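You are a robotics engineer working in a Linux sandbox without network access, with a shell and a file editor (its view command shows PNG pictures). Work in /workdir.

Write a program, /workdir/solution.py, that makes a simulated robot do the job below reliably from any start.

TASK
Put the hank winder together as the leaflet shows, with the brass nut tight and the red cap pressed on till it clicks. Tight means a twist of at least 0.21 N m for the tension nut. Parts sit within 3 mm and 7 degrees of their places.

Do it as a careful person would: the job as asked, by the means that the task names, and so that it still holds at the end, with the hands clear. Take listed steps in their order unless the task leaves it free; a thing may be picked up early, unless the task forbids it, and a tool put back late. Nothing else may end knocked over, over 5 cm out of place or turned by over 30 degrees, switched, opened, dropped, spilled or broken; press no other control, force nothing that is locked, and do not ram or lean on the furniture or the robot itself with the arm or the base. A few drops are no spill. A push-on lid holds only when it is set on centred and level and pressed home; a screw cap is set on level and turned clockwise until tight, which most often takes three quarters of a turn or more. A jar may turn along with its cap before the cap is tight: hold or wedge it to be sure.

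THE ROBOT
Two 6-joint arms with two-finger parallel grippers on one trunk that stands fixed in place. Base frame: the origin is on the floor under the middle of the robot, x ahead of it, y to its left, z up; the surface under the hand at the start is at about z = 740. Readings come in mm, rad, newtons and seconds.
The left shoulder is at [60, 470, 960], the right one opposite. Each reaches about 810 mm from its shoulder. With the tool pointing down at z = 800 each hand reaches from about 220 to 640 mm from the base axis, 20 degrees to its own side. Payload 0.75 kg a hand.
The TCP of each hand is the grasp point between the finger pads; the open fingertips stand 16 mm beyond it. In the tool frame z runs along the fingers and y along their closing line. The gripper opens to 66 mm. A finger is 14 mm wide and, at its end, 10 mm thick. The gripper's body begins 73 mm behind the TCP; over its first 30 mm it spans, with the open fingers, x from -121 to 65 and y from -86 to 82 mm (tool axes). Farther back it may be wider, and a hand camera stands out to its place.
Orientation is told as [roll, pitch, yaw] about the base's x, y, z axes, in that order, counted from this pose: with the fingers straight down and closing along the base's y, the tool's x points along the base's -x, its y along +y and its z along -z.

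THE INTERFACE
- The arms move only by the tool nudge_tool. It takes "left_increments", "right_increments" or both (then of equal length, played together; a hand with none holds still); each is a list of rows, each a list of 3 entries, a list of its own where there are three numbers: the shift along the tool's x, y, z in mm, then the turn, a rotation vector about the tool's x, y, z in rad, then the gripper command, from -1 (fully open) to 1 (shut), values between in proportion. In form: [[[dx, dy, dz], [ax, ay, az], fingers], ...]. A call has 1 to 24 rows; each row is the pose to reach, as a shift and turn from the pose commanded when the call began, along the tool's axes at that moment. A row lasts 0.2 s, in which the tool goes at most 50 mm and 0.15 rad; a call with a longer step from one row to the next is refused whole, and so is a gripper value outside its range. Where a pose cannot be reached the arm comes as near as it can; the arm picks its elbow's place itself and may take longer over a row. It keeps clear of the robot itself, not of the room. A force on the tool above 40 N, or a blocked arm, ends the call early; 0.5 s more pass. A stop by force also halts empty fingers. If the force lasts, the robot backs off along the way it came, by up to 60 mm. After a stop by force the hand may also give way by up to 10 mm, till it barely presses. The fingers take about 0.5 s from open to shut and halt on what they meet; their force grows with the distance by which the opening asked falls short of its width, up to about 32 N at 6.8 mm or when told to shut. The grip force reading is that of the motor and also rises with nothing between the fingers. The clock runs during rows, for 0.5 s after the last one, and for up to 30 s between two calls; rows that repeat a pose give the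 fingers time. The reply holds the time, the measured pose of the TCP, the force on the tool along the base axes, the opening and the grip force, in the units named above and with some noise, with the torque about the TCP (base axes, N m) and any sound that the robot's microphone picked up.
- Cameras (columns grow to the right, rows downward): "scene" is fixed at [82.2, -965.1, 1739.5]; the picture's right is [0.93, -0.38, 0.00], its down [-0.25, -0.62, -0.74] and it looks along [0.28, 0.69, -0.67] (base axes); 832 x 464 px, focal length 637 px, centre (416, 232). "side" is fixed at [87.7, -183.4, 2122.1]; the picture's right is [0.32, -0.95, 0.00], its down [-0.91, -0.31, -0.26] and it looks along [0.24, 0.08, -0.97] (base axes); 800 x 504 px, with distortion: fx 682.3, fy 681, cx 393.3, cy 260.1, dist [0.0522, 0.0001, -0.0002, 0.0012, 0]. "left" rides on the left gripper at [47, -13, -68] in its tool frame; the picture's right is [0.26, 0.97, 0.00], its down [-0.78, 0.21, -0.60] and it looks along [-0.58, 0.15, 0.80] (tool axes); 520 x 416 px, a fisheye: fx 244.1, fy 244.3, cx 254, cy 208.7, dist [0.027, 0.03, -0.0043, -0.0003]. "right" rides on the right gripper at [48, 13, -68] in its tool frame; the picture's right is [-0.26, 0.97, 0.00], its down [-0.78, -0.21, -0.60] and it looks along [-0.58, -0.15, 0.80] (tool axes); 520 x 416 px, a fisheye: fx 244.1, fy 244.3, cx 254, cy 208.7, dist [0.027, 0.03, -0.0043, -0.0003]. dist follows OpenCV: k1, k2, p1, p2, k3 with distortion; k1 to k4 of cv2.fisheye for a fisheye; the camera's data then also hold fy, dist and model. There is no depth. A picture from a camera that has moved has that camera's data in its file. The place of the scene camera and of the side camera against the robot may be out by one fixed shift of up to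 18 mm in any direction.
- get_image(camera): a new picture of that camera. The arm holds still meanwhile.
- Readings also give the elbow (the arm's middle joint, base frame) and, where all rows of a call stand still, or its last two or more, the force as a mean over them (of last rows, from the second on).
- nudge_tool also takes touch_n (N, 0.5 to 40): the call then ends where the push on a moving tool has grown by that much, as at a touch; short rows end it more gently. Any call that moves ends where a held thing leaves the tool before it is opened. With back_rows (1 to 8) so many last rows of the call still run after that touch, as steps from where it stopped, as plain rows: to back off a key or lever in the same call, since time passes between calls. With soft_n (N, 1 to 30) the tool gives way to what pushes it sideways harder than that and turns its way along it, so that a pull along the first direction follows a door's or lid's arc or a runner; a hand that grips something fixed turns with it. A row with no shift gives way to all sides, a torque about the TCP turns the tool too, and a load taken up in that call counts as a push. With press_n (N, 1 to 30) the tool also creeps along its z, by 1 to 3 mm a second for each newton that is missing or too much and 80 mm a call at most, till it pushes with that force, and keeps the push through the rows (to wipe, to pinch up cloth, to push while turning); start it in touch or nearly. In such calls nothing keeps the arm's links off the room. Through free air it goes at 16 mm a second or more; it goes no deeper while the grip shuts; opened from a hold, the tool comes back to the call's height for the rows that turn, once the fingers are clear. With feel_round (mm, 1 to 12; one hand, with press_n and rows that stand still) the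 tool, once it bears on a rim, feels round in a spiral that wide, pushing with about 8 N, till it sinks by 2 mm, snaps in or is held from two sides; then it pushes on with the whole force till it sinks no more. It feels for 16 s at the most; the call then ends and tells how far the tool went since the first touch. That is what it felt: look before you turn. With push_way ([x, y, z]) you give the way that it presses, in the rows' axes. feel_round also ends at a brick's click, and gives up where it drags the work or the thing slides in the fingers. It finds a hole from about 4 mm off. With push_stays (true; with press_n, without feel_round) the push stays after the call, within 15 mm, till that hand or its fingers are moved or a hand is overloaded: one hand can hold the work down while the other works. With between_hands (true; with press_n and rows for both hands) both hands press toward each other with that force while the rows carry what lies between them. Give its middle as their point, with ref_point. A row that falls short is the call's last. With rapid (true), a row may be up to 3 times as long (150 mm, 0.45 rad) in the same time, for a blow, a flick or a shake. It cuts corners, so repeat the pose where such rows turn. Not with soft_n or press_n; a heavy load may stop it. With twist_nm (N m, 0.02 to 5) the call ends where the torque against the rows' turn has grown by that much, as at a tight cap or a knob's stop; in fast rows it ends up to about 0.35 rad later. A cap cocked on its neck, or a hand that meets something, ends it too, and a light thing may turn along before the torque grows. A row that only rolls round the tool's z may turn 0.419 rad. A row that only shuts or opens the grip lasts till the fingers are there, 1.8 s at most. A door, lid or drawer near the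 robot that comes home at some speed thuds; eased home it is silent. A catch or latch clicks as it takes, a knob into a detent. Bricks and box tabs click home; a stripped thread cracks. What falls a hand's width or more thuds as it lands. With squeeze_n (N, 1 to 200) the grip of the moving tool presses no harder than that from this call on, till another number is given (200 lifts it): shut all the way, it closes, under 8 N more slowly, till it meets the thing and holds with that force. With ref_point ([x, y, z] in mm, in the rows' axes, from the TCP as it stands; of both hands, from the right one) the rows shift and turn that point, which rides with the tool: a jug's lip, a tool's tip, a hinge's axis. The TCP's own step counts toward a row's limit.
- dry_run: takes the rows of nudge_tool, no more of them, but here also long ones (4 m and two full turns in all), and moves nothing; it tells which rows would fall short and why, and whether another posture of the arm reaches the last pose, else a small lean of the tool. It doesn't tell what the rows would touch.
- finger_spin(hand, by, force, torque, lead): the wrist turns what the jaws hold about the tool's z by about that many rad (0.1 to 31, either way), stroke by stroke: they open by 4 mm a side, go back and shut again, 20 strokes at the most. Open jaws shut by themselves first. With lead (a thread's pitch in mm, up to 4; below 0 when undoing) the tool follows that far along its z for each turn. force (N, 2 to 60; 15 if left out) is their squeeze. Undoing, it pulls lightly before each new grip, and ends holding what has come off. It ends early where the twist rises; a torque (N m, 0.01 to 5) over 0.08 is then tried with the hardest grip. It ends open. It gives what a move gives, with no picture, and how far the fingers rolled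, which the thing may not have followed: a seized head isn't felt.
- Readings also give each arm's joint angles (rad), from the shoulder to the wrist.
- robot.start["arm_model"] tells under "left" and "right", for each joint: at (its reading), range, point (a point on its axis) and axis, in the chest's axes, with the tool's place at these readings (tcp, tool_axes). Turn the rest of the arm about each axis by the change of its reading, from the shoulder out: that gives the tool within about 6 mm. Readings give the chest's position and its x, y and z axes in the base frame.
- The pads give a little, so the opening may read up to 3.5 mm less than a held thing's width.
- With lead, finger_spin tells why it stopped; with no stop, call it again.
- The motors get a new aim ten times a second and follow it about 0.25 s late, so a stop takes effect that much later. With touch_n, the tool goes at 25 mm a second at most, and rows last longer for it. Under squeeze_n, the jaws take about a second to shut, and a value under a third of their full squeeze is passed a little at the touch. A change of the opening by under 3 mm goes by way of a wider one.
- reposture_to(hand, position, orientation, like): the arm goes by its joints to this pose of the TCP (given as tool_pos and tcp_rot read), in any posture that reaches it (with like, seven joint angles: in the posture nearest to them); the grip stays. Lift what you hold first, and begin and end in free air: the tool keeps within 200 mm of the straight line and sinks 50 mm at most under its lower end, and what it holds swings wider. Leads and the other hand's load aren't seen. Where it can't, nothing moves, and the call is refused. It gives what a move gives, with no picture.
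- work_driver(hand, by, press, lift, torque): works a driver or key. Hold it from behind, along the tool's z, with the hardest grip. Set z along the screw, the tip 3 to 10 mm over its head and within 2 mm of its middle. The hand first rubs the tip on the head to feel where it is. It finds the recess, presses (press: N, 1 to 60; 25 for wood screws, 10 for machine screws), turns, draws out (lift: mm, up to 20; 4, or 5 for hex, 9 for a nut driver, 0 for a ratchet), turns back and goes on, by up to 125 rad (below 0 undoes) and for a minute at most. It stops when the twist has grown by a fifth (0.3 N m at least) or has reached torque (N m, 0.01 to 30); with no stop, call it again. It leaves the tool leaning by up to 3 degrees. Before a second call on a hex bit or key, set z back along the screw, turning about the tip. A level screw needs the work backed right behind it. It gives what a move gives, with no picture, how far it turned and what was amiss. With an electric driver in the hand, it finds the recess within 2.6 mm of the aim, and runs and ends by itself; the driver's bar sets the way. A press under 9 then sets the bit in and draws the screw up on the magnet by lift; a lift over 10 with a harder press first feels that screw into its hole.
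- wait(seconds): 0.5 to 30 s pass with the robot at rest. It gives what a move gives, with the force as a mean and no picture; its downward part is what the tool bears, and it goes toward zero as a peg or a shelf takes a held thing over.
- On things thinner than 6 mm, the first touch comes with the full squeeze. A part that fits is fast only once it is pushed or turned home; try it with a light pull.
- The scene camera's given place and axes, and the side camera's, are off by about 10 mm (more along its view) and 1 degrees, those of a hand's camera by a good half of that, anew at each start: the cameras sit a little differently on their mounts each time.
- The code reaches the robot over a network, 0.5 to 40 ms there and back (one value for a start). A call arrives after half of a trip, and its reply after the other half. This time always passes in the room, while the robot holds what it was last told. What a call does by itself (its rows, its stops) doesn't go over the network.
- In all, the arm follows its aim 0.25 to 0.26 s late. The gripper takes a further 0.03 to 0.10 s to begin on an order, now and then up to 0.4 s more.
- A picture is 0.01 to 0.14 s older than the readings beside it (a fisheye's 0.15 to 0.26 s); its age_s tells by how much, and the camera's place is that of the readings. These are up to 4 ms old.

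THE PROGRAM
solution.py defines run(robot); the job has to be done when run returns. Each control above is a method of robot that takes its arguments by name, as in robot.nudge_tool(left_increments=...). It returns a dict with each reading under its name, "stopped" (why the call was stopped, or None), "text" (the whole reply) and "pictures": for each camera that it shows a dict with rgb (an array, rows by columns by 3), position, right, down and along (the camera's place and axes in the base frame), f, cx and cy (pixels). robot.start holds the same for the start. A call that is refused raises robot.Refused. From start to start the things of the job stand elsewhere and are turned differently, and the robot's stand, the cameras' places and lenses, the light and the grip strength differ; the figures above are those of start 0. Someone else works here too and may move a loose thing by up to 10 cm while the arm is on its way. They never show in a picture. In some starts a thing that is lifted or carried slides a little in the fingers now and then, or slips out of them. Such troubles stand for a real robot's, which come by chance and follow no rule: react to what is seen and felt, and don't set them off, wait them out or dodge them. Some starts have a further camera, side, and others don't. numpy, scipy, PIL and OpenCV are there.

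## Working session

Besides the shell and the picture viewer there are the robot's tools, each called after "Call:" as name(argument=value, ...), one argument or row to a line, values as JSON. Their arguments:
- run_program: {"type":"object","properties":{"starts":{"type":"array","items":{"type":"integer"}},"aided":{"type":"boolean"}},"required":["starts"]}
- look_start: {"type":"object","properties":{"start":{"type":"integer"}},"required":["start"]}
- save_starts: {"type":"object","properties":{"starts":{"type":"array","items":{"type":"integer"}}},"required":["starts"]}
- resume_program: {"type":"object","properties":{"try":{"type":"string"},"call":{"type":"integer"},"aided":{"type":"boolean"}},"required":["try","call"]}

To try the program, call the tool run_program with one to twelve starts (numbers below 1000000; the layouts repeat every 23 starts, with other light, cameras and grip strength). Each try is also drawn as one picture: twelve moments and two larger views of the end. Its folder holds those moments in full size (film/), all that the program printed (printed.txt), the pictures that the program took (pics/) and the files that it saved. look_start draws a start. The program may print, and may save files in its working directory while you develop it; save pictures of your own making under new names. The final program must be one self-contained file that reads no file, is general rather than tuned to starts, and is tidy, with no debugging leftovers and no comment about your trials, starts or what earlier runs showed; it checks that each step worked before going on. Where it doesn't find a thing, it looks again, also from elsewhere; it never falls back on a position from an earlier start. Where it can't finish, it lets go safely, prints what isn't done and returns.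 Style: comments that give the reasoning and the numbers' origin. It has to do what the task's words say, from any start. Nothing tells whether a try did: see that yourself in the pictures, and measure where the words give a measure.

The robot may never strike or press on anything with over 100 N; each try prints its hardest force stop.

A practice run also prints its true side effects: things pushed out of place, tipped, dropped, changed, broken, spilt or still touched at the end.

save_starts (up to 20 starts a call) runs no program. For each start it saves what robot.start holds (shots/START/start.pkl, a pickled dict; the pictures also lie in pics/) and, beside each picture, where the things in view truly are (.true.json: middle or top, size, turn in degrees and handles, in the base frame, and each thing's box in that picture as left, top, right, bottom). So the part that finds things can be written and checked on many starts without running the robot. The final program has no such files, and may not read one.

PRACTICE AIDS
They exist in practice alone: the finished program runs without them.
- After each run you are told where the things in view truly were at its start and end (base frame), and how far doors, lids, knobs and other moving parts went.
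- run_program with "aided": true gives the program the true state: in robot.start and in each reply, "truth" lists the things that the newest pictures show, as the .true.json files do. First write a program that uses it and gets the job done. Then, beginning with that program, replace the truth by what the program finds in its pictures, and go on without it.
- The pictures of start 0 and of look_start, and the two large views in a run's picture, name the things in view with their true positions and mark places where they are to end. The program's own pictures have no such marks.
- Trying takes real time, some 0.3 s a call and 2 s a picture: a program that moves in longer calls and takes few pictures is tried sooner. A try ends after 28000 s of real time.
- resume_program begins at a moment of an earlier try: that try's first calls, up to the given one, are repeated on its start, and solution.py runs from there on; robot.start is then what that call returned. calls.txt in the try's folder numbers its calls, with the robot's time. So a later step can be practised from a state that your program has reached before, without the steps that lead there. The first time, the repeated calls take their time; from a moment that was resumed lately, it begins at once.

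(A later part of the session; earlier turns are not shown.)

```bash
cd /workdir; cat src/c_parts.py
```

```text
# ------------------------------------------------------------------------------------------------ the parts
# A part's own frame has its origin under its middle and z upward, as it stands in the finished winder.

SMOOTH, CREASE, HOLE, SEAM = range(4)
BORE = 4.3  # radius of the holes
SHADE = np.float32(0.85)  # how much a colour counts that has the right hue but is too dark, between the fingers


class Paint:
    """Ranges of ln R/G, ln G/B and ln brightness, as measured on the parts."""

    def __init__(self, *ranges):
        self.low, self.high = np.array(ranges, np.float32).T
        self.vivid = np.any(self.low[:2] * self.high[:2] > 0)  # not a grey, as most of the background is

    def __call__(self, colours, shaded=False):
        """1 within the ranges, fading to 0 outside them. In the shade, the right hue alone counts for most of that."""
        beyond = (colours - np.clip(colours, self.low, self.high)) / np.float32([0.05, 0.07, 0.15])
        hue, brightness = np.exp(-0.5 * dot(beyond[..., :2], beyond[..., :2])), np.exp(-0.5 * beyond[..., 2] ** 2)
        return hue * np.maximum(brightness, SHADE * (shaded & (beyond[..., 2] < 0)))


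CORK = Paint((0.31, 0.55), (0.30, 0.60), (-0.9, 0.3))
YARN = Paint((-1.6, -0.45), (-0.05, 0.35), (-1.8, 0.3))
BLACK = Paint((-0.1, 0.2), (-0.2, 0.1), (-2.0, -0.5))
PALE = Paint((0.0, 0.14), (-0.07, 0.08), (-0.15, 1.2))
BRASS = Paint((0.12, 0.55), (0.65, 2.0), (-1.2, 0.7))
BLUE = Paint((-1.4, -0.06), (-1.5, -0.22), (-1.2, 0.8))
BROWN = Paint((0.36, 0.75), (0.12, 0.50), (-1.3, 0.1))
RED = Paint((0.7, 2.0), (-0.15, 0.3), (-1.3, 0.4))


def paleness(colours):
    """Steel and white plastic are brighter than the table, or at least a little warmer."""
    return PALE(colours) * np.clip(2 * colours[..., 2] + 9 * colours[..., 0] - 0.25, 0, 1)


class Shape:
    """What a part looks like: points along its edges, points on its faces, and its paint."""

    def __init__(self, name, height, paints, reversible, mirror=False):
        self.name, self.height, self.paints, self.reversible, self.mirror = name, height, paints, reversible, mirror
        self.middle = Z * height / 2
        self.edges = np.zeros((0, 17))  # point, tangent, the normals of the two faces that meet, way out, kind, paint
        self.faces = np.zeros((0, 7))  # point, normal, paint
        self.solid = None  # points all over it, closely set
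        self.discs = []  # (z, radius) of cross sections that can hide the part's own edges
        self.ring = np.zeros((0, 3))  # the line guide's white ring; it tells which end is up
        self.round = False

    def add_edge(self, points, tangents, first, second, kind, out=None, paint=0):
        columns = np.broadcast_arrays(points, tangents, first, second, first + second if out is None else out)
        self.edges = np.vstack([self.edges, np.hstack([*columns, np.tile((kind, paint), (len(points), 1))])])

    def add_face(self, points, normals, paint=0):
        self.faces = np.vstack([self.faces, np.c_[np.hstack(np.broadcast_arrays(points, normals)), [paint] * len(points)]])

    def add_hole(self, centre, normal):
        radial = spokes(14)
        self.add_edge(centre + BORE * radial, np.cross(Z, radial), normal, normal, HOLE, -radial, len(self.paints) - 1)
        return self

    def turned(self, *profile, band=None):
        """A solid of revolution, from (radius, z) corners that run from the bottom's middle to the top's.

        band: the one stretch of the profile that has the first paint, if the rest has the second.
        """
        self.round, self.profile = True, np.array(profile, float)
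        self.radius = self.profile[:, 0].max()
        steps = np.diff(self.profile, axis=0)
        normals = unit(steps[:, ::-1] * (1, -1))
        for i, (start, step, (outward, upward)) in enumerate(zip(self.profile, steps, normals)):
            paint, radial = int(band not in (None, i)), spokes(int(1.6 * start[0]) + 10)
            circle, tangents = start[0] * radial + start[1] * Z, np.cross(Z, radial)
            if i and np.linalg.det(steps[i - 1:i + 1]) > 0:
                self.add_edge(circle, tangents, normals[i - 1, 0] * radial + normals[i - 1, 1] * Z,
                              outward * radial + upward * Z, CREASE, paint=paint)
                self.discs.append(start[::-1])
            if i == band:
                self.add_edge(circle, tangents, radial, radial, SEAM, -Z)
                self.add_edge(circle + step[1] * Z, tangents, radial, radial, SEAM, Z)
            if step[1] > 5:
                self.discs += [(z, r - 0.3) for r, z in start + np.outer((0.2, 0.5, 0.8), step)]
            for r, z in start + np.outer(spaced(norm(step)), step):
                radial = spokes(int(r) + 3)
                self.add_face(r * radial + z * Z, outward * radial + upward * Z, paint)
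                if abs(step[1]) > 3:  # as on a prism of 32 faces, whose edges show only in its outline
                    radial, before, after = (spokes(32, phase) for phase in (0, -0.5, 0.5))
                    self.add_edge(r * radial + z * Z, unit(step[0] * radial + step[1] * Z),
                                  outward * before + upward * Z, outward * after + upward * Z, SMOOTH, paint=paint)
        self.solid = np.vstack([r * spokes(int(4 * r) + 4) + z * Z for start, step in zip(self.profile, steps)
                                for r, z in start + np.outer(np.linspace(0, 1, int(norm(step) / 1.5) + 2), step)])
        for (r, z), normal in ((profile[0], -Z), (profile[-1], Z)):
            if r > 0:
                self.add_hole(z * Z, normal)
        return self

    def boxed(self, *size):
        self.half = np.array(size) / 2
        self.radius = norm(self.half[:2])
        centre, axes = Z * self.half[2], np.eye(3)
        self.solid = block(-self.half, self.half, 1.5) + centre
        for k in range(3):
            along, u, v = np.roll(axes, -k, 0)
            spread = [(2 * spaced(2 * dot(self.half, axis), gap) - 1) for axis, gap in ((along, 4.5), (u, 5), (v, 5))]
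            for a, b in grid((1, -1), (1, -1)):
                self.add_edge(centre + self.half * (np.outer(spread[0], along) + a * u + b * v), along, a * u, b * v, CREASE)
            for a in (1, -1):
                self.add_face(centre + self.half * (grid(*spread[1:]) @ [u, v] + a * along), a * along)
        return self

    def ringed(self, z, radius):
        self.ring = spokes(12)[:, (0, 2, 1)] * radius + z * Z
        self.solid = np.vstack([self.solid, spokes(32)[:, (0, 2, 1)] * (radius + 1) + z * Z])
        return self

    def likeness(self, colours, which, shaded):
        """How well each colour matches the paint that is given for it."""
        return np.choose(which.astype(int), [paint(colours, shaded) for paint in self.paints])

    def shows_paint(self, sight, normals):
        """Seen at a flat angle, any face mirrors the room. Polished steel is pale only where it mirrors the ceiling."""
        facing = dot(sight, normals)
        return 2 * facing * normals[..., 2] - sight[..., 2] > 0.2 if self.mirror else facing > 0.3

    def unhidden(self, points, eyes):
        """Which of the part's points no cross section of its own hides from the eyes; all in its frame."""
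        shown = np.ones(points.shape[:-1], bool)
        sight = eyes - points
        for z, radius in self.discs:
            share = (z - points[..., 2]) / (sight[..., 2] + 1e-9)
            shown &= (share < 1e-3) | (norm((points + share[..., None] * sight)[..., :2]) > radius)
        return shown


def spokes(count, phase=0.0):
    return about(Z, (np.arange(count) + phase) * 2 * np.pi / count)[:, :3, 0]


def spaced(length, gap=4.0):
    count = max(1, round(length / gap))
    return (np.arange(count) + 0.5) / count


WASHER = Shape("cork washer", 12, [CORK], True).turned((BORE, 0), (21, 0), (21, 12), (BORE, 12))
SPOOL = Shape("spool", 40, [YARN, BLACK], True).turned((BORE, 0), (27.8, 0), (27.8, 3), (27.2, 3), (27.2, 37), (27.8, 37),
                                                       (27.8, 40), (BORE, 40), band=3)
CONE = Shape("cone", 16, [PALE], False).turned((BORE, 0), (18, 0), (18, 9), (10, 16), (BORE, 16))
NUT = Shape("nut", 19, [BRASS], False).turned((BORE, 0), (7.6, 0), (7.6, 6), (15.8, 6), (15.8, 18.7), (BORE, 18.7))
GUIDE = Shape("line guide", 52, [BRASS], False).boxed(18, 12, 52).ringed(59, 6)
BUSH = Shape("bush", 28, [PALE], True, mirror=True).turned((BORE, 0), (13, 0), (13, 28), (BORE, 28))
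ARM = Shape("winding arm", 16, [BLUE], True).boxed(160, 28, 16)
CAP = Shape("red cap", 19, [RED], False).turned((BORE, 0), (10.8, 0), (10.8, 15.3), (7.7, 18.8), (0, 18.8))
PEG = Shape("peg", 67, [BROWN], False).turned((0, 0), (4.6, 0), (4.6, 14.3), (7.8, 14.3), (7.8, 55), (10.3, 57.6),
                                              (10.3, 63.5), (6, 67), (0, 67))
PIN_LENGTH = 14.0
PEG_HOLE = 65.0  # from the arm's middle hole
for hole_x in (-PEG_HOLE, 0, PEG_HOLE):
    ARM.add_hole(hole_x * X, -Z).add_hole(hole_x * X + ARM.height * Z, Z)


def spins(shape):
    """The turns about its axis that leave a part as it was."""
    return about(Z, np.arange(0, 360, 10 if shape.round else 180) * DEG)


def slid(shape, T):
    """The pose T and, for the winding arm, others along its length: with its three holes, a stretch of it fits anywhere."""
    return T @ at(np.outer(np.arange(-6, 7) * PEG_HOLE / 5 if shape is ARM else [0], X))


def flipped(shape, T):
    return T @ at(shape.height * Z) @ about(Y, np.pi)


def aligned(shape, T, like):
    """The pose T, turned as the part's symmetry allows to be nearest to another."""
    if shape.reversible and dot(axis_of(T), axis_of(like)) < 0:
        T = flipped(shape, T)
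    if shape.round:
        return frame(like[:3, 0], axis_of(T), place_of(T))
    return T if dot(T[:3, 0], like[:3, 0]) > 0 else T @ about(Z, np.pi)


# ------------------------------------------------------------------------------------------------ fitting a part

class Trace:
    """The edges that a shape would show in one picture, for each of many poses, and what the picture has there."""

    STEP = 0.75  # px between the samples across an edge

    def __init__(self, shape, poses, view, reach):
        """reach: how far to search to either side of an edge, in mm."""
        edges = shape.edges
        eyes = apply(inv(poses), view.eye[None])[:, 0]
        # A face seen within 3 degrees of edge-on is one line, not two.
        least = 0.05 * norm(eyes - shape.middle)[:, None] * (edges[:, 15] != SMOOTH)
        first, second = (eyes @ edges[:, k:k + 3].T - dot(edges[:, :3], edges[:, k:k + 3]) > least for k in (6, 9))
        outline = (first != second) | first & (edges[:, 15] == SEAM)
        owner, index = np.nonzero(outline | first & (edges[:, 15] != SMOOTH))
        shown = shape.unhidden(edges[index, :3], eyes[owner])
        owner, index = owner[shown], index[shown]
        point, tangent, face_a, face_b, out = np.moveaxis(rotate(poses[owner], edges[index, :15].reshape(-1, 5, 3)), 1, 0)
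        point = point + place_of(poses)[owner]
        sight = unit(view.eye - point)
        normal = np.cross(sight, tangent)
        length = norm(normal)  # an edge seen end-on counts for little
        normal = unit(normal) * np.sign(dot(normal, out))[:, None]
        uv = view.project(point)
        across = view.project(point + normal) - uv
        scale = norm(across) + 1e-6
        count = int(np.clip(reach * np.median(scale) / self.STEP, 1, 16)) + 4 if len(uv) else 5
        step = self.STEP * max(1.0, reach * np.median(scale) / self.STEP / 16) if len(uv) else 1
        across *= (step / scale)[:, None]
        rgb = view.rgb(uv[:, None] + across[:, None] * np.arange(-count, count + 1)[:, None])
        colours = colour_of(rgb)

        # An edge is a step in colour with the part's paint behind it; a hole's rim is a step into the dark.
        change = (colours[:, 2:] - colours[:, :-2])[:, 2:-2] * np.float32([1.5, 1.2, 1])
        strength = norm(change)
        hole, outline = (edges[index, 15] == HOLE)[:, None], outline[owner, index][:, None]
        strength = np.where(hole, strength * (change[..., 2] < 0), strength)
        which = edges[index, 16:].astype(int)
        paint = shape.likeness(colours, which, view.shaded)
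        painted = (first[owner, index] & shape.shows_paint(sight, face_a) | second[owner, index] & shape.shows_paint(sight, face_b)
                   | (edges[index, 15] == SMOOTH) & (not shape.mirror))[:, None]
        behind = np.where(outline | hole, paint[:, :-6], np.maximum(paint[:, :-6], paint[:, 6:]))
        support = strength / (strength + 0.08) * np.where(painted, behind, 0.7)
        # Where the paint goes on outside, it is no outline; but a grey may well lie in front of another grey.
        vivid = np.array([paint.vivid for paint in shape.paints])[which]
        spill = paint * np.where(vivid, 0.8, 0.4 * (paint > SHADE))
        support *= np.where(outline & (painted | vivid), 1 - spill[:, 6:], 1)
        offsets = np.arange(3 - count, count - 2)
        best = (support * np.exp(-0.5 * (offsets / (count - 3.0)) ** 2)).argmax(1)
        rows = np.arange(len(uv))
        self.support = support[rows, best]
        # Its place is taken from the plain values: in logarithms a blurred edge seems to lie toward its dark side.
        best, fraction = peak(norm(rgb[:, 2:] - rgb[:, :-2]), best + 2)
        self.miss = (best - 2 + fraction + offsets[0]) * step / scale  # mm along the normal
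        self.owner, self.scale, self.weight = owner, scale, length * view.shows(point)
        self.firm = (outline | hole)[:, 0] & (painted[:, 0] | view.shaded)  # edges that are sure to show; a crease may not
        middles = apply(poses, shape.middle[None])[:, 0]
        self.slopes = np.hstack([normal, np.cross(point - middles[owner], normal)])


def paint_score(shape, poses, view):
    """For each pose, how many of the visible face points have the part's colour, less those that do not."""
    faces = shape.faces[::max(1, len(shape.faces) // 150)]
    points, normals = apply(poses, faces[:, :3]), rotate(poses, faces[:, 3:6])
    sight = unit(view.eye - points)
    weight = np.maximum(dot(sight, normals), 0) * view.shows(points) * shape.shows_paint(sight, normals)
    weight *= shape.unhidden(np.broadcast_to(faces[:, :3], points.shape), apply(inv(poses), view.eye[None]))
    paint = shape.likeness(view.colour(view.project(points)), faces[:, 6], view.shaded)
    score = (weight * (paint - 0.7)).sum(1) * len(shape.faces) / len(faces)
    if len(shape.ring):
        uv = view.project(apply(poses, shape.ring))
        score += 2 * (view.clear(uv) * paleness(view.colour(uv))).sum(1)
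    return score


class Fit:
    """The best of many guessed poses, each moved until the shape's edges lie on those in the pictures.

    give: how far the guesses may be off, as (shift along x, y, z, turn about x, y, z) in the given axes.
    """

    def __init__(self, shape, views, guesses, reaches=(7, 5, 3, 2, 1.2), give=(20, 20, 20, 0.6, 0.6, 0.6), axes=np.eye(4)):
        axes = np.kron(np.eye(2), axes[:3, :3])
        stiffness = axes @ np.diag(np.array(give) ** -2.0) @ axes.T
        poses, moved = guesses, np.zeros((len(guesses), 6))
        for reach in (*reaches, None):
            traces = [Trace(shape, poses, view, reach or 1.0) for view in views]
            owner, miss, support, weight, firm, slopes, scale = (
                np.concatenate([getattr(trace, name) for trace in traces])
                for name in ("owner", "miss", "support", "weight", "firm", "slopes", "scale"))
            belongs = (owner == np.arange(len(poses))[:, None]).astype(np.float32)
            tolerance = np.hypot(0.3 * (reach or 1.0), 0.6 / scale)
            step, left = np.zeros((len(poses), 6)), miss
            for _ in range(3 if reach else 0):
                weighted = slopes * (weight * support ** 2 * np.where(firm, 1, 0.4) / (tolerance ** 2 + left ** 2))[:, None]
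                normal = (belongs @ (weighted[:, :, None] * slopes[:, None]).reshape(-1, 36)).reshape(-1, 6, 6)
                pull = belongs @ (weighted * miss[:, None]) - moved @ stiffness
                step = np.linalg.solve(normal + stiffness + np.diag([0.01] * 3 + [10] * 3), pull[..., None])[..., 0]
                left = miss - dot(slopes, step[owner])
            middles = apply(poses, shape.middle[None])[:, 0]
            poses, moved = at(middles + step[:, :3]) @ pose(step[:, 3:]) @ at(-middles) @ poses, moved + step
            hit = support * np.exp(-0.25 * (left / tolerance) ** 2)
            scores = belongs @ (weight * np.where(firm, hit - 0.25, 0.6 * (hit - 0.15)))
            scores += 0.4 * sum(paint_score(shape, poses, view) for view in views)
            if reach:
                keep = np.argsort(-scores)[:max(3, len(poses) // 2)]
                poses, moved = poses[keep], moved[keep]
        best = scores.argmax()
        self.pose, self.score = poses[best], scores[best]
        mine = weight * firm * (owner == best)
        self.edges = mine.sum()  # how much of it was in view
        self.quality = (mine * hit).sum() / (self.edges + 1)  # about 0.6 for a true fit, under 0.25 for a false one
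        self.good = self.quality > 0.28 and self.score > 0


def directions(count):
    """Unit vectors spread evenly over the sphere, from straight up to straight down."""
    z = np.linspace(1, -1, count)
    return about(Z, 2.4 * np.arange(count))[:, :3, 0] * np.sqrt(1 - z ** 2)[:, None] + np.outer(z, Z)


def resting_poses(shape, spot):
    """Guesses at how a part may lie with its middle over spot, which is on the surface under it."""
    if shape.round:
        axes = directions(70)[:40 if shape.reversible else None]
        poses = frame(np.array([0.6, 0.8, 0.01]), axes, 0 * Z)
    else:
        sides = [about(X, 0), about(X, 90 * DEG)]
        sides += [about(Y, 15 * DEG), about(Y, -15 * DEG)] if shape is ARM else [about(Y, 90 * DEG)]
        poses = np.concatenate([about(Z, np.arange(0, 180 if shape is ARM else 360, 12) * DEG) @ side for side in sides])
    poses = poses @ at(-shape.middle)
    return at(spot - np.outer(apply(poses, shape.edges[:, :3])[..., 2].min(1), Z)) @ poses
```

```bash
cd /workdir; cat src/d_hand.py src/e_room.py
```

```text
# ------------------------------------------------------------------------------------------------ the hands

def friction_band(q):
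    """Middle and half width of the range of (command - angle) in which each joint sticks.

    Measured by driving the joints to and fro. The shoulder's grows with the arm's weight, so with its reach.
    """
    lever = 306 * np.sin(q[1] + 0.196) + FOREARM * np.sin(q[1] + q[2])
    middle = np.array([0, 0.5 - 0.0022 * lever, -0.35, 0, -0.15, 0])
    half = np.array([0.14, 0.62 + 0.001 * lever, 0.45, 0.05, 0.18, 0.13])
    return middle * DEG, half * DEG


class Load:
    """A part in the fingers, and its pose in tool axes. It stands in for the grasp as that has turned out."""

    def __init__(self, part, grasp, tool):
        self.part, self.opening, self.width = part, grasp.opening, grasp.width
        self.origin, self.pose = tool @ inv(grasp.tool), inv(grasp.tool)

    @property
    def tool(self):
        return inv(self.pose)


class Hand:
    """One arm. Its joints are springs with dry friction; the readings tell exactly where they have got to."""

    def __init__(self, robot, side, calibration, sounds):
        self.robot, self.side, self.calibration, self.sounds = robot, side, calibration, sounds
        self.slots = slice(0, 15) if side == "left" else slice(15, 30)
        self.casts = []
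        self.note(robot.start)
        self.lead = friction_band(self.q)[0]  # how far each joint's command is believed to be ahead of its angle
        self.ways = np.zeros(6)  # which way each joint went when that was last known
        self.friction = np.ones(6)  # this arm's bands against the usual ones; learnt as it goes
        self.opening = OPEN
        self.load = None

    def note(self, reading):
        self.reading = reading
        self.q = inverse(self.side, read_pose(reading, self.side))
        self.width = reading[self.side + "_width"]
        self.listen(reading)

    def listen(self, reply):
        self.sounds += " ".join(re.findall(r"heard:(.*)", reply.get("text", ""))).replace(",", " ").split()

    def tool_at(self, q):
        error = self.calibration.state[self.slots]
        return at(error[6:9]) @ forward(self.side, q + error[:6])

    def joints_for(self, T):
        error = self.calibration.state[self.slots]
        return inverse(self.side, at(-error[6:9]) @ T, JOINT_MIN[2] - 0.06) - error[:6]

    @property
    def tool(self):
        return self.tool_at(self.q)

    @property
    def holding(self):
        return self.load is not None and self.width > self.load.width - 6

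    @property
    def slack(self):
        """A resting shoulder sticks till its command has gone on by up to 0.45 degrees: so many mm at the tool."""
        return 0.45 * DEG * max(norm((place_of(self.tool) - SHOULDER[self.side])[:2]), 400)

    def band(self, q):
        middle, half = friction_band(q)
        return middle, half * self.friction

    def send(self, steps, **options):
        """One call, from poses relative to the last command. False if it was stopped."""
        rows = [[place_of(step).tolist(), turn_of(step).tolist(), 1 - 2 * self.opening / OPEN] for step in steps]
        try:
            self.note(self.robot.nudge_tool(**{self.side + "_increments": rows}, **options))
        except self.robot.Refused as refusal:
            raise Trouble(f"a move was refused ({refusal})") from None
        if self.reading["stopped"]:  # the command is then the measured pose
            self.lead, self.ways = np.zeros((2, 6))
        return not self.reading["stopped"]

    def commands(self, path):
        """Commands for the rows of path, and the way that each joint goes last. Each leads by its friction."""
        middle, half = self.band(self.q)
        angles, ways, commands = self.q, 0, [self.q + self.lead]
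        wanted = self.q + np.clip(self.lead, middle - half, middle + half)
        for q in path:
            middle, half = self.band(q)
            moves = abs(q - angles) > 0.025 * DEG
            ways = np.where(moves, np.sign(q - angles), ways)
            wanted = np.where(moves, q + middle + ways * half, wanted)
            angles = np.where(moves, q, angles)
            # Where a joint turns back its command leaps, and a row may take only 50 mm and 0.15 rad.
            step = inv(forward(self.side, commands[-1])) @ forward(self.side, wanted)
            excess = max(1, norm(place_of(step)) / 45, norm(turn_of(step)) / 0.135)
            commands.append(commands[-1] + (wanted - commands[-1]) / excess)
        return np.array(commands), ways

    def learn(self, before, ways):
        """After a move through free air: a joint that has turned back shows how wide its band is."""
        middle, half = self.band(self.q)
        if norm(self.q - before) < 0.15:
            excess = ways * (self.lead - middle) / half - 1
            learnt = self.friction * (1 + (ways * self.ways < 0) * np.clip(0.25 * excess, -0.15, 0.15))
            self.friction = np.clip(learnt, 0.5, 1.8)
            middle, half = self.band(self.q)
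        # A joint that has moved trails at the band's edge; one that has not is somewhere within the band.
        moved = (ways != 0) & (abs(self.q - before) > 0.06 * DEG)
        self.lead = np.where(moved, middle + ways * half, np.clip(self.lead, middle - half, middle + half))
        self.ways = np.where(moved, ways, self.ways)

    def play(self, path, pressing=False, **options):
        """Take the joints through the rows of path. False if something has stopped them.

        pressing: the tool may be held up. It then pushes with 1 to 2 N for each mm that it falls short, and the
        next call takes that push off again.
        """
        path, stops = list(path), 0
        while path:
            before, rows, path = self.q, path[:24], path[24:]
            commands, ways = self.commands(rows)
            poses = forward(self.side, commands)
            arrived = self.send(inv(poses[0]) @ poses[1:], **options)
            if arrived:
                self.lead = commands[-1] - self.q
                if not pressing:
                    self.learn(before, ways)
            if self.load and not self.holding:
                raise Trouble("it is not between the fingers")
            if not arrived:
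                stops += 1
                if self.q[2] > STRETCHED or stops > 2:
                    return False
                path = rows[norm(np.array(rows) - self.q).argmin():] + rows[-1:] + path
        return True

    def line(self, goal, pace, start=None):
        """Joint rows that take the wrist straight to a tool pose, gently at both ends; pace is in mm a row."""
        q = np.array([self.q if start is None else self.joints_for(start), self.joints_for(goal)])
        ends = self.tool_at(q)
        wrists = place_of(ends) - WRIST_TO_TCP * axis_of(ends)
        length = max(norm(wrists[1] - wrists[0]) + WRIST_TO_TCP * angle(*axis_of(ends)), 280 * abs(q[1] - q[0])[3:].sum())
        count = int(length / pace) + 3
        speeds = np.minimum(np.minimum(np.arange(count) + 1, count - np.arange(count)), 3)
        shares = (np.cumsum(speeds) / speeds.sum())[:, None]
        poses = self.tool_at(q[0] + shares * (q[1] - q[0]))
        poses[:, :3, 3] = wrists[0] + shares * (wrists[1] - wrists[0]) + WRIST_TO_TCP * axis_of(poses)
        return self.joints_for(poses)

    def go(self, goal, pace=8.0, **options):
        path = self.line(goal, pace)
        return self.play([*path, path[-1]], **options)

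    def miss(self, goal, point):
        """How far a point that rides with the tool is from where it would be with the tool at goal."""
        return apply(self.tool, point) - apply(goal, point)

    def steer(self, goal, point, sink, **options):
        """A small move that puts point where goal has it; sideways only, unless it is to sink.

        Turning back, the shoulder and the elbow miss by some mm. So the elbow rests and the shoulder only ever sinks,
        while the waist and the wrist, which have little friction, make up the rest with a lean of under a degree.
        """
        def error(q):
            T = self.tool_at(q)
            return np.r_[(apply(goal, point) - apply(T, point)) * (1, 1, sink), 25 * turn_of(goal @ inv(T))]

        q, joints = self.q, np.eye(6)[[0, 1, 3, 4, 5] if sink else [0, 3, 4, 5]]
        for _ in range(2):
            slopes = np.array([error(q) - error(q + 1e-3 * joint) for joint in joints]) / 1e-3
            q = q + np.linalg.solve(slopes @ slopes.T + 50 * np.eye(len(joints)), slopes @ error(q)) @ joints
        return self.play([q] * 2, **options)

    def settle(self, goal, point, tolerance):
        """In free air, from above: correct until point is within tolerance of its goal sideways, and not above it."""
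        for _ in range(6):
            miss = self.miss(goal, point)
            if norm(miss[:2]) > 4 or miss[2] > 12:
                self.go(at(max(miss[2] - 12, min(miss[2], 4)) * Z) @ goal)
            elif miss[2] > 1.2 or norm(miss[:2]) > tolerance:
                self.steer(goal, point, miss[2] > 1.2)
            else:
                break

    def lower(self, goal, point, step, way=Z):
        """Go down to goal step by step, or until the tool is held up. Gives the height that is left.

        In long steps the elbow joins in, which makes them less exact.
        """
        left = self.miss(goal, point)[2]
        for height in np.linspace(left, 0, max(int(np.ceil(left / step)), 0) + 1)[1:]:
            aim = at(height / way[2] * way) @ goal
            arrived = self.go(aim, 5, pressing=True) if step > 5 else self.steer(aim, point, True, pressing=True)
            left = self.miss(goal, point)[2]
            if left > height + self.slack + 4 * (step > 5) or not arrived:
                break
        return left

    def roll(self, turn, step, **options):
        """Turn the last joint alone, by step a row; all else keeps its command."""
        command = self.q + self.lead + turn * np.eye(6)[5]
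        arrived = self.send(about(Z, np.linspace(0, turn, int(abs(turn) / step) + 2)[1:]), **options)
        if arrived:
            self.lead = command - self.q
        return arrived

    def grip(self, opening, **options):
        self.opening = opening
        self.play([self.q] * 3, **options)

    def look(self):
        self.note(self.robot.wait(seconds=0.5))  # a picture is up to 0.26 s old, and the arm may still have been settling
        reply = self.robot.get_image(camera=self.side)
        self.listen(reply)
        view = View(self, reply["pictures"][self.side])
        view.balance()
        return view
# ------------------------------------------------------------------------------------------------ the room

BOARD_TOP, BASE_TOP, TALLEST = 749.0, 754.0, 816.0
# On the base, in its frame: place and height of the tip.
FEED_SPINDLE, ARM_SPINDLE, SOCKET = np.array([[0, 115, 834.6], [0, -65, 810.6], [0, 52, 774.0]])
STACKS = (FEED_SPINDLE, (WASHER, SPOOL, CONE, NUT)), (SOCKET, (GUIDE,)), (ARM_SPINDLE, (BUSH, ARM, CAP))
NUT_THREAD = 7.2  # how far above its seat the nut rests on the thread before it is turned
PAPER = Paint((-0.05, 0.2), (-0.15, 0.1), (0.35, 2.0))


def groundness(colours):
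    table = np.exp(-0.5 * (norm(colours[..., :2]) / 0.03) ** 2) * (abs(colours[..., 2]) < 0.35)
    return np.maximum(table, np.maximum(*(norm(colours[..., :2] - c[:2]) < 0.1 for c in (WOOD, GREEN))))


def post(x, y, top, radius):
    points = block((-radius, -radius, top), (radius, radius, top), 1)
    return points[norm(points[:, :2]) <= radius] + (x, y, 0)


def slab(x, y, top, half_x, half_y):
    return block((x - half_x, y - half_y, top), (x + half_x, y + half_y, top), 1.3)


def board_fittings():
    """The board's locating pins, rails, peg cups and the line guide's holder, in its frame."""
    pins = (-95, -120), (-95, -45), (-95, 30), (-95, 115), (-10, -125), (85, 115)
    return np.vstack([post(x, y, 755, 3) for x, y in pins] + [slab(-10, y, 757, 20, 4) for y in (-5, 85)]
                     + [post(90, y, 764, 11) for y in (-50, 20)] + [slab(90, -125, 765, 16, 13)])


def gripper_body():
    """Points on the rail, the cameras and the wrist, in tool axes, some 4 mm larger than measured."""
    return np.vstack([block((-37, -82, -102), (37, 82, -72), 9), block((35, -32, -100), (72, 32, -60), 9),
                      block((-124, -32, -142), (-60, 32, -92), 12), block((-45, -45, -240), (50, 45, -110), 25)])


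@lru_cache(maxsize=32)
def gripper_fingers(width):
    """Points on both fingers, close enough together to notice a spindle."""
    rings = np.concatenate([finger(side, width, 5.0) for side in (1, -1)])
    between = (rings + np.roll(rings, 1, 1)) / 2
    return np.concatenate([rings, between[:, (1, 2, 5, 6)]], 1).reshape(-1, 3)


BODY = gripper_body()
DECK = slab(130, 0, 838, 34, 650)  # the robot's own, which carries both arms: up to x = 160 and z = 833, and a margin


class Heights:
    """The height of whatever stands on the table, on a 2 mm grid."""

    CORNER, STEP, SIZE = np.array([100.0, -900.0]), 2.0, (450, 800)

    def __init__(self, z=None):
        self.z = np.full(self.SIZE, TABLE, np.float32) if z is None else z

    def cells(self, points):
        index = ((points[..., :2] - self.CORNER) / self.STEP + 0.5).astype(int)
        return np.clip(index[..., 0], 0, self.SIZE[0] - 1), np.clip(index[..., 1], 0, self.SIZE[1] - 1)

    def plus(self, *clouds):
        z = self.z.copy()
        for points in clouds:
            np.maximum.at(z, self.cells(points), points[:, 2])
        return Heights(z)

    def widened(self, margin, operation=cv2.dilate):
        size = 2 * round(margin / self.STEP) + 1
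        return Heights(operation(self.z, cv2.getStructuringElement(cv2.MORPH_ELLIPSE if size > 3 else 0, (size, size))))

    def under(self, points):
        return self.z[self.cells(points)]

    def gap(self, poses, points):
        """For each pose, how far the lowest of the points is above what is under it."""
        gaps = [np.zeros(0)]
        for first in range(0, len(poses), 100):
            moved = apply(poses[first:first + 100], points)
            gaps.append((moved[..., 2] - self.under(moved)).min(1))
        return np.concatenate(gaps)


def votes(views, points, tests, on_table=None):
    """For each colour test, the share of the pictures in which each point looks that colour; near ones count more.

    Floor and leaflet are pale as well, so paleness counts only where the line of sight ends on_table.
    """
    totals, weights = np.zeros((len(tests), len(points))), np.full(len(points), 0.15)
    for view in views:
        uv = view.project(points)
        weight = view.clear(uv) * np.minimum(250 / norm(points - view.eye), 1) ** 3
        seen = np.nonzero(weight > 0.08)[0]
        colours = view.colour(uv[seen])
        weights[seen] += weight[seen]
        behind = view.eye + (points[seen] - view.eye) * ((TABLE - view.eye[2]) / (points[seen, 2:] - view.eye[2]))
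        for total, test in zip(totals, tests):
            total[seen] += weight[seen] * test(colours) * (on_table(behind) if test is paleness else 1)
    return totals / weights


def find_leaflet(views):
    """Pose of the middle of the leaflet's foot, 420 mm wide: paper behind that line and none in front of it."""
    xs, ys, best = np.arange(450, 900, 4), np.arange(-700, 500, 4), (0.3, None)
    paper = votes(views, grid(xs, ys, [TABLE]), [PAPER]).reshape(len(xs), len(ys))
    for yaw in np.arange(-18, 19, 1.5) * DEG:
        spots = apply(about(Z, yaw), grid(xs, ys, [TABLE]))
        turned = sample(paper, (spots[:, 1::-1] - (ys[0], xs[0])) / 4).reshape(paper.shape)
        strip = cv2.blur(turned, (420 // 4, 3))
        score = (strip[4:] - strip[:-4]).ravel()
        if score.max() > best[0]:
            best = score.max(), pose(yaw * Z, spots[score.argmax() + 2 * len(ys)])
    return best[1]


def find_table(views, board):
    """The table's near edge (x) and left edge (y), going outward across the board, whose middle is given."""
    xs, ys = board[0] + np.arange(120, -400, -4), board[1] + np.arange(-120, 400, 4)
    ground = votes(views, grid(xs, ys, [TABLE]), [groundness]).reshape(len(xs), len(ys))
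    rows, columns = (np.percentile(ground, 88, axis) for axis in (1, 0))
    return xs[np.cumsum(rows - 0.5).argmax()], ys[np.cumsum(columns - 0.5).argmax()]


def leaflet_points(foot):
    """The sheet leans back 134 mm on its way up to 265 mm; it is taken 8 mm nearer and 25 mm wider on either side."""
    points = block((-8, -235, 0), (200, 235, 0), 1.3)
    points[:, 2] = np.minimum((points[:, 0] + 10) * 265 / 134, 275)
    return apply(foot, points)


class Part:
    def __init__(self, shape):
        self.shape = shape
        self.pose = None  # unknown until it is found
        self.last_seen = None
        self.views = []  # the pictures that show it where it lies now
        self.fitted = False  # in its place on the winder
        self.failed = []  # the tool poses at which taking it has not worked

    @property
    def middle(self):
        return apply(self.pose, self.shape.middle)

    def lose(self, spot):
        """It has to be found anew, first round spot."""
        self.pose, self.fitted, self.last_seen = None, False, spot


def telling_views(views, spot, count=3):
    """The nearest pictures that show spot well and from clearly different directions."""
    around = spot + 12 * np.vstack([np.eye(3), -np.eye(3)])
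    shown = {view: view.clear(view.project(around)).mean() for view in views}
    chosen = []
    for view in sorted(views, key=lambda view: norm(view.eye - spot) / (shown[view] + 0.01) ** 2):
        if shown[view] > 0.6 and all(angle(view.eye - spot, other.eye - spot) > 15 * DEG for other in chosen):
            chosen.append(view)
    return chosen[:count]


class Room:
    def __init__(self, calibration):
        self.calibration = calibration
        self.parts = [Part(shape) for shape in (WASHER, SPOOL, CONE, NUT, GUIDE, BUSH, ARM, CAP, PEG, PEG)]
        self.leaflet = self.near_edge = self.left_edge = None
        self.fixtures, self.mapped_base = Heights(), np.eye(4)

    @property
    def board(self):
        return BOARD.pose(self.calibration.state)

    @property
    def base(self):
        return BASE.pose(self.calibration.state)

    def map_fixtures(self):
        """Everything but the parts. Until the leaflet is found, a long one is assumed close behind the board."""
        for part in self.parts:
            if part.fitted:  # it has gone along with the base
                part.pose = self.base @ inv(self.mapped_base) @ part.pose
        self.mapped_base = self.base
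        on_board = np.vstack([slab(0, 0, BOARD_TOP, *BOARD.half), board_fittings()])
        on_base = np.vstack([slab(0, 0, BASE_TOP, *BASE.half), post(*FEED_SPINDLE, 4), post(*ARM_SPINDLE, 4),
                             slab(*SOCKET, 16, 13), slab(0, -400, 800, 250, 170)])  # the last is the other kit
        feet = [self.leaflet] if self.leaflet is not None else [
            at((self.board[0, 3] + 170, y, TABLE)) for y in (-400, 0, 400)]
        self.fixtures = Heights().plus(apply(self.board, on_board), apply(self.base, on_base), DECK,
                                       *map(leaflet_points, feet))

    def heights(self, without=None):
        return self.fixtures.plus(*(apply(part.pose, part.shape.solid) for part in self.parts
                                    if part.pose is not None and part is not without))

    def loose(self, besides=None):
        return [part for part in self.parts if part.pose is not None and not part.fitted and part is not besides]

    def gone(self, part, view):
        """Whether a picture has a clear line of sight to where the part was, and does not show it there."""
        shape = part.shape
        points, normals = apply(part.pose, shape.faces[:, :3]), rotate(part.pose, shape.faces[:, 3:6])
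        sight = unit(view.eye - points)
        steps = points + sight * np.arange(12, 130, 4)[:, None, None]
        open_view = (self.heights(without=part).widened(4).under(steps) < steps[..., 2]).all(0)
        facing = np.maximum(dot(sight, normals), 0) * shape.shows_paint(sight, normals)
        weight = facing * open_view * view.shows(points) * (norm(view.eye - points) < 260)
        paint = shape.likeness(view.colour(view.project(points)), shape.faces[:, 6], view.shaded)
        return weight.sum() > 0.5 * facing.sum() and weight @ paint < 0.15 * weight.sum()

    def on_table(self, points):
        """Which points lie over the open table, at least 6 mm inside its edges and in front of the leaflet."""
        inside = (points[:, 0] > self.near_edge + 6) & (points[:, 1] < self.left_edge - 6)
        if self.leaflet is None:
            return inside
        behind, beside, _ = apply(inv(self.leaflet), points).T
        return inside & ((behind < -6) | (abs(beside) > 225 + np.maximum(behind, 0)))

    def fit(self, shape, views, guesses):
        """Fit a loose part. If it seems to stand flat on table, board or base, it is tried exactly so as well:
        pictures from above tell its height and tilt less well than that does."""
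        fit = Fit(shape, views, guesses)
        if shape is ARM:
            fit = Fit(shape, views, slid(shape, fit.pose))
        T = fit.pose if axis_of(fit.pose)[2] > 0 else flipped(shape, fit.pose)
        x, y, bottom = place_of(T)
        level = max([TABLE] + [top for plate, top in ((BOARD, BOARD_TOP), (BASE, BASE_TOP)) if np.all(
            abs(apply(inv(plate.pose(self.calibration.state)), place_of(T))[:2]) < plate.half)])
        if angle(axis_of(T), Z) < 25 * DEG and abs(bottom - level) < 14:
            T = frame(T[:3, 0], Z, (x, y, level))
            T = T if axis_of(fit.pose)[2] > 0 else flipped(shape, T)
            flat = Fit(shape, views, T[None], (5, 3, 2, 1.2), (20, 20, 0.2, 0.003, 0.003, 0.6))
            if flat.score > 0.85 * fit.score:
                return flat
        return fit

    def candidates(self, parts, views):
        """Fits of these parts' shapes at the spots where their colours show from all sides, each with its pictures."""
        xs, ys = np.arange(self.near_edge - 40, 780, 3), np.arange(self.base[1, 3] - 230, self.left_edge + 60, 3)
        spots = grid(xs, ys, [TABLE])
        spots[:, 2] = self.fixtures.widened(6, cv2.erode).under(spots)
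        free = (spots[:, 2] < 760) & (self.heights().under(spots) <= self.fixtures.under(spots))
        shapes, heights = list(dict.fromkeys(part.shape for part in parts)), np.array([9, 18, 28, 42])
        tests = [paleness if shape.paints[0] is PALE else shape.paints[0] for shape in shapes]
        levels = np.array([votes(views, spots + height * Z, tests, self.on_table) for height in heights])
        # When only a few parts are left to find, fainter spots are tried as well.
        spare, faint = (2, 0.3) if len(parts) > 3 else (5, 0.08)
        for k, shape in enumerate(shapes):
            blurred = [cv2.GaussianBlur((free * level).reshape(len(xs), -1), (0, 0), min(shape.radius, 16) / 6).ravel()
                       for level in levels[heights < shape.height + 8, k]]
            strength, extent = np.max(blurred, 0), max(shape.radius, shape.height / 2)
            lookalikes = sum(part.shape.paints[0] is shape.paints[0] for part in parts)
            for tried in range(lookalikes + spare):
                if strength.max() < (0.08 if tried < lookalikes else faint):
                    break
                spot = spots[strength.argmax()].copy()
                core = (norm(spots - spot) < 1.7 * extent) & (strength > 0.7 * strength.max())
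                spot[:2] = spots[core, :2].mean(0)
                strength[norm(spots[:, :2] - spot[:2]) < 1.1 * extent + 8] = 0
                chosen = telling_views(views, spot + 12 * Z)
                if len(chosen) > 1:
                    yield self.fit(shape, chosen, resting_poses(shape, spot)), shape, chosen

    def find(self, parts, views):
        """Find these parts in the pictures. The best fits choose first, and no two parts share a spot."""
        for fit, shape, chosen in sorted(self.candidates(parts, views), key=lambda candidate: -candidate[0].score):
            middle = apply(fit.pose, shape.middle)
            taken = any(norm(part.middle - middle) < 16 for part in self.parts if part.pose is not None)
            wanted = [part for part in parts if part.shape is shape and part.pose is None]
            if wanted and not taken and fit.good:
                wanted[0].pose, wanted[0].views = fit.pose, chosen
```

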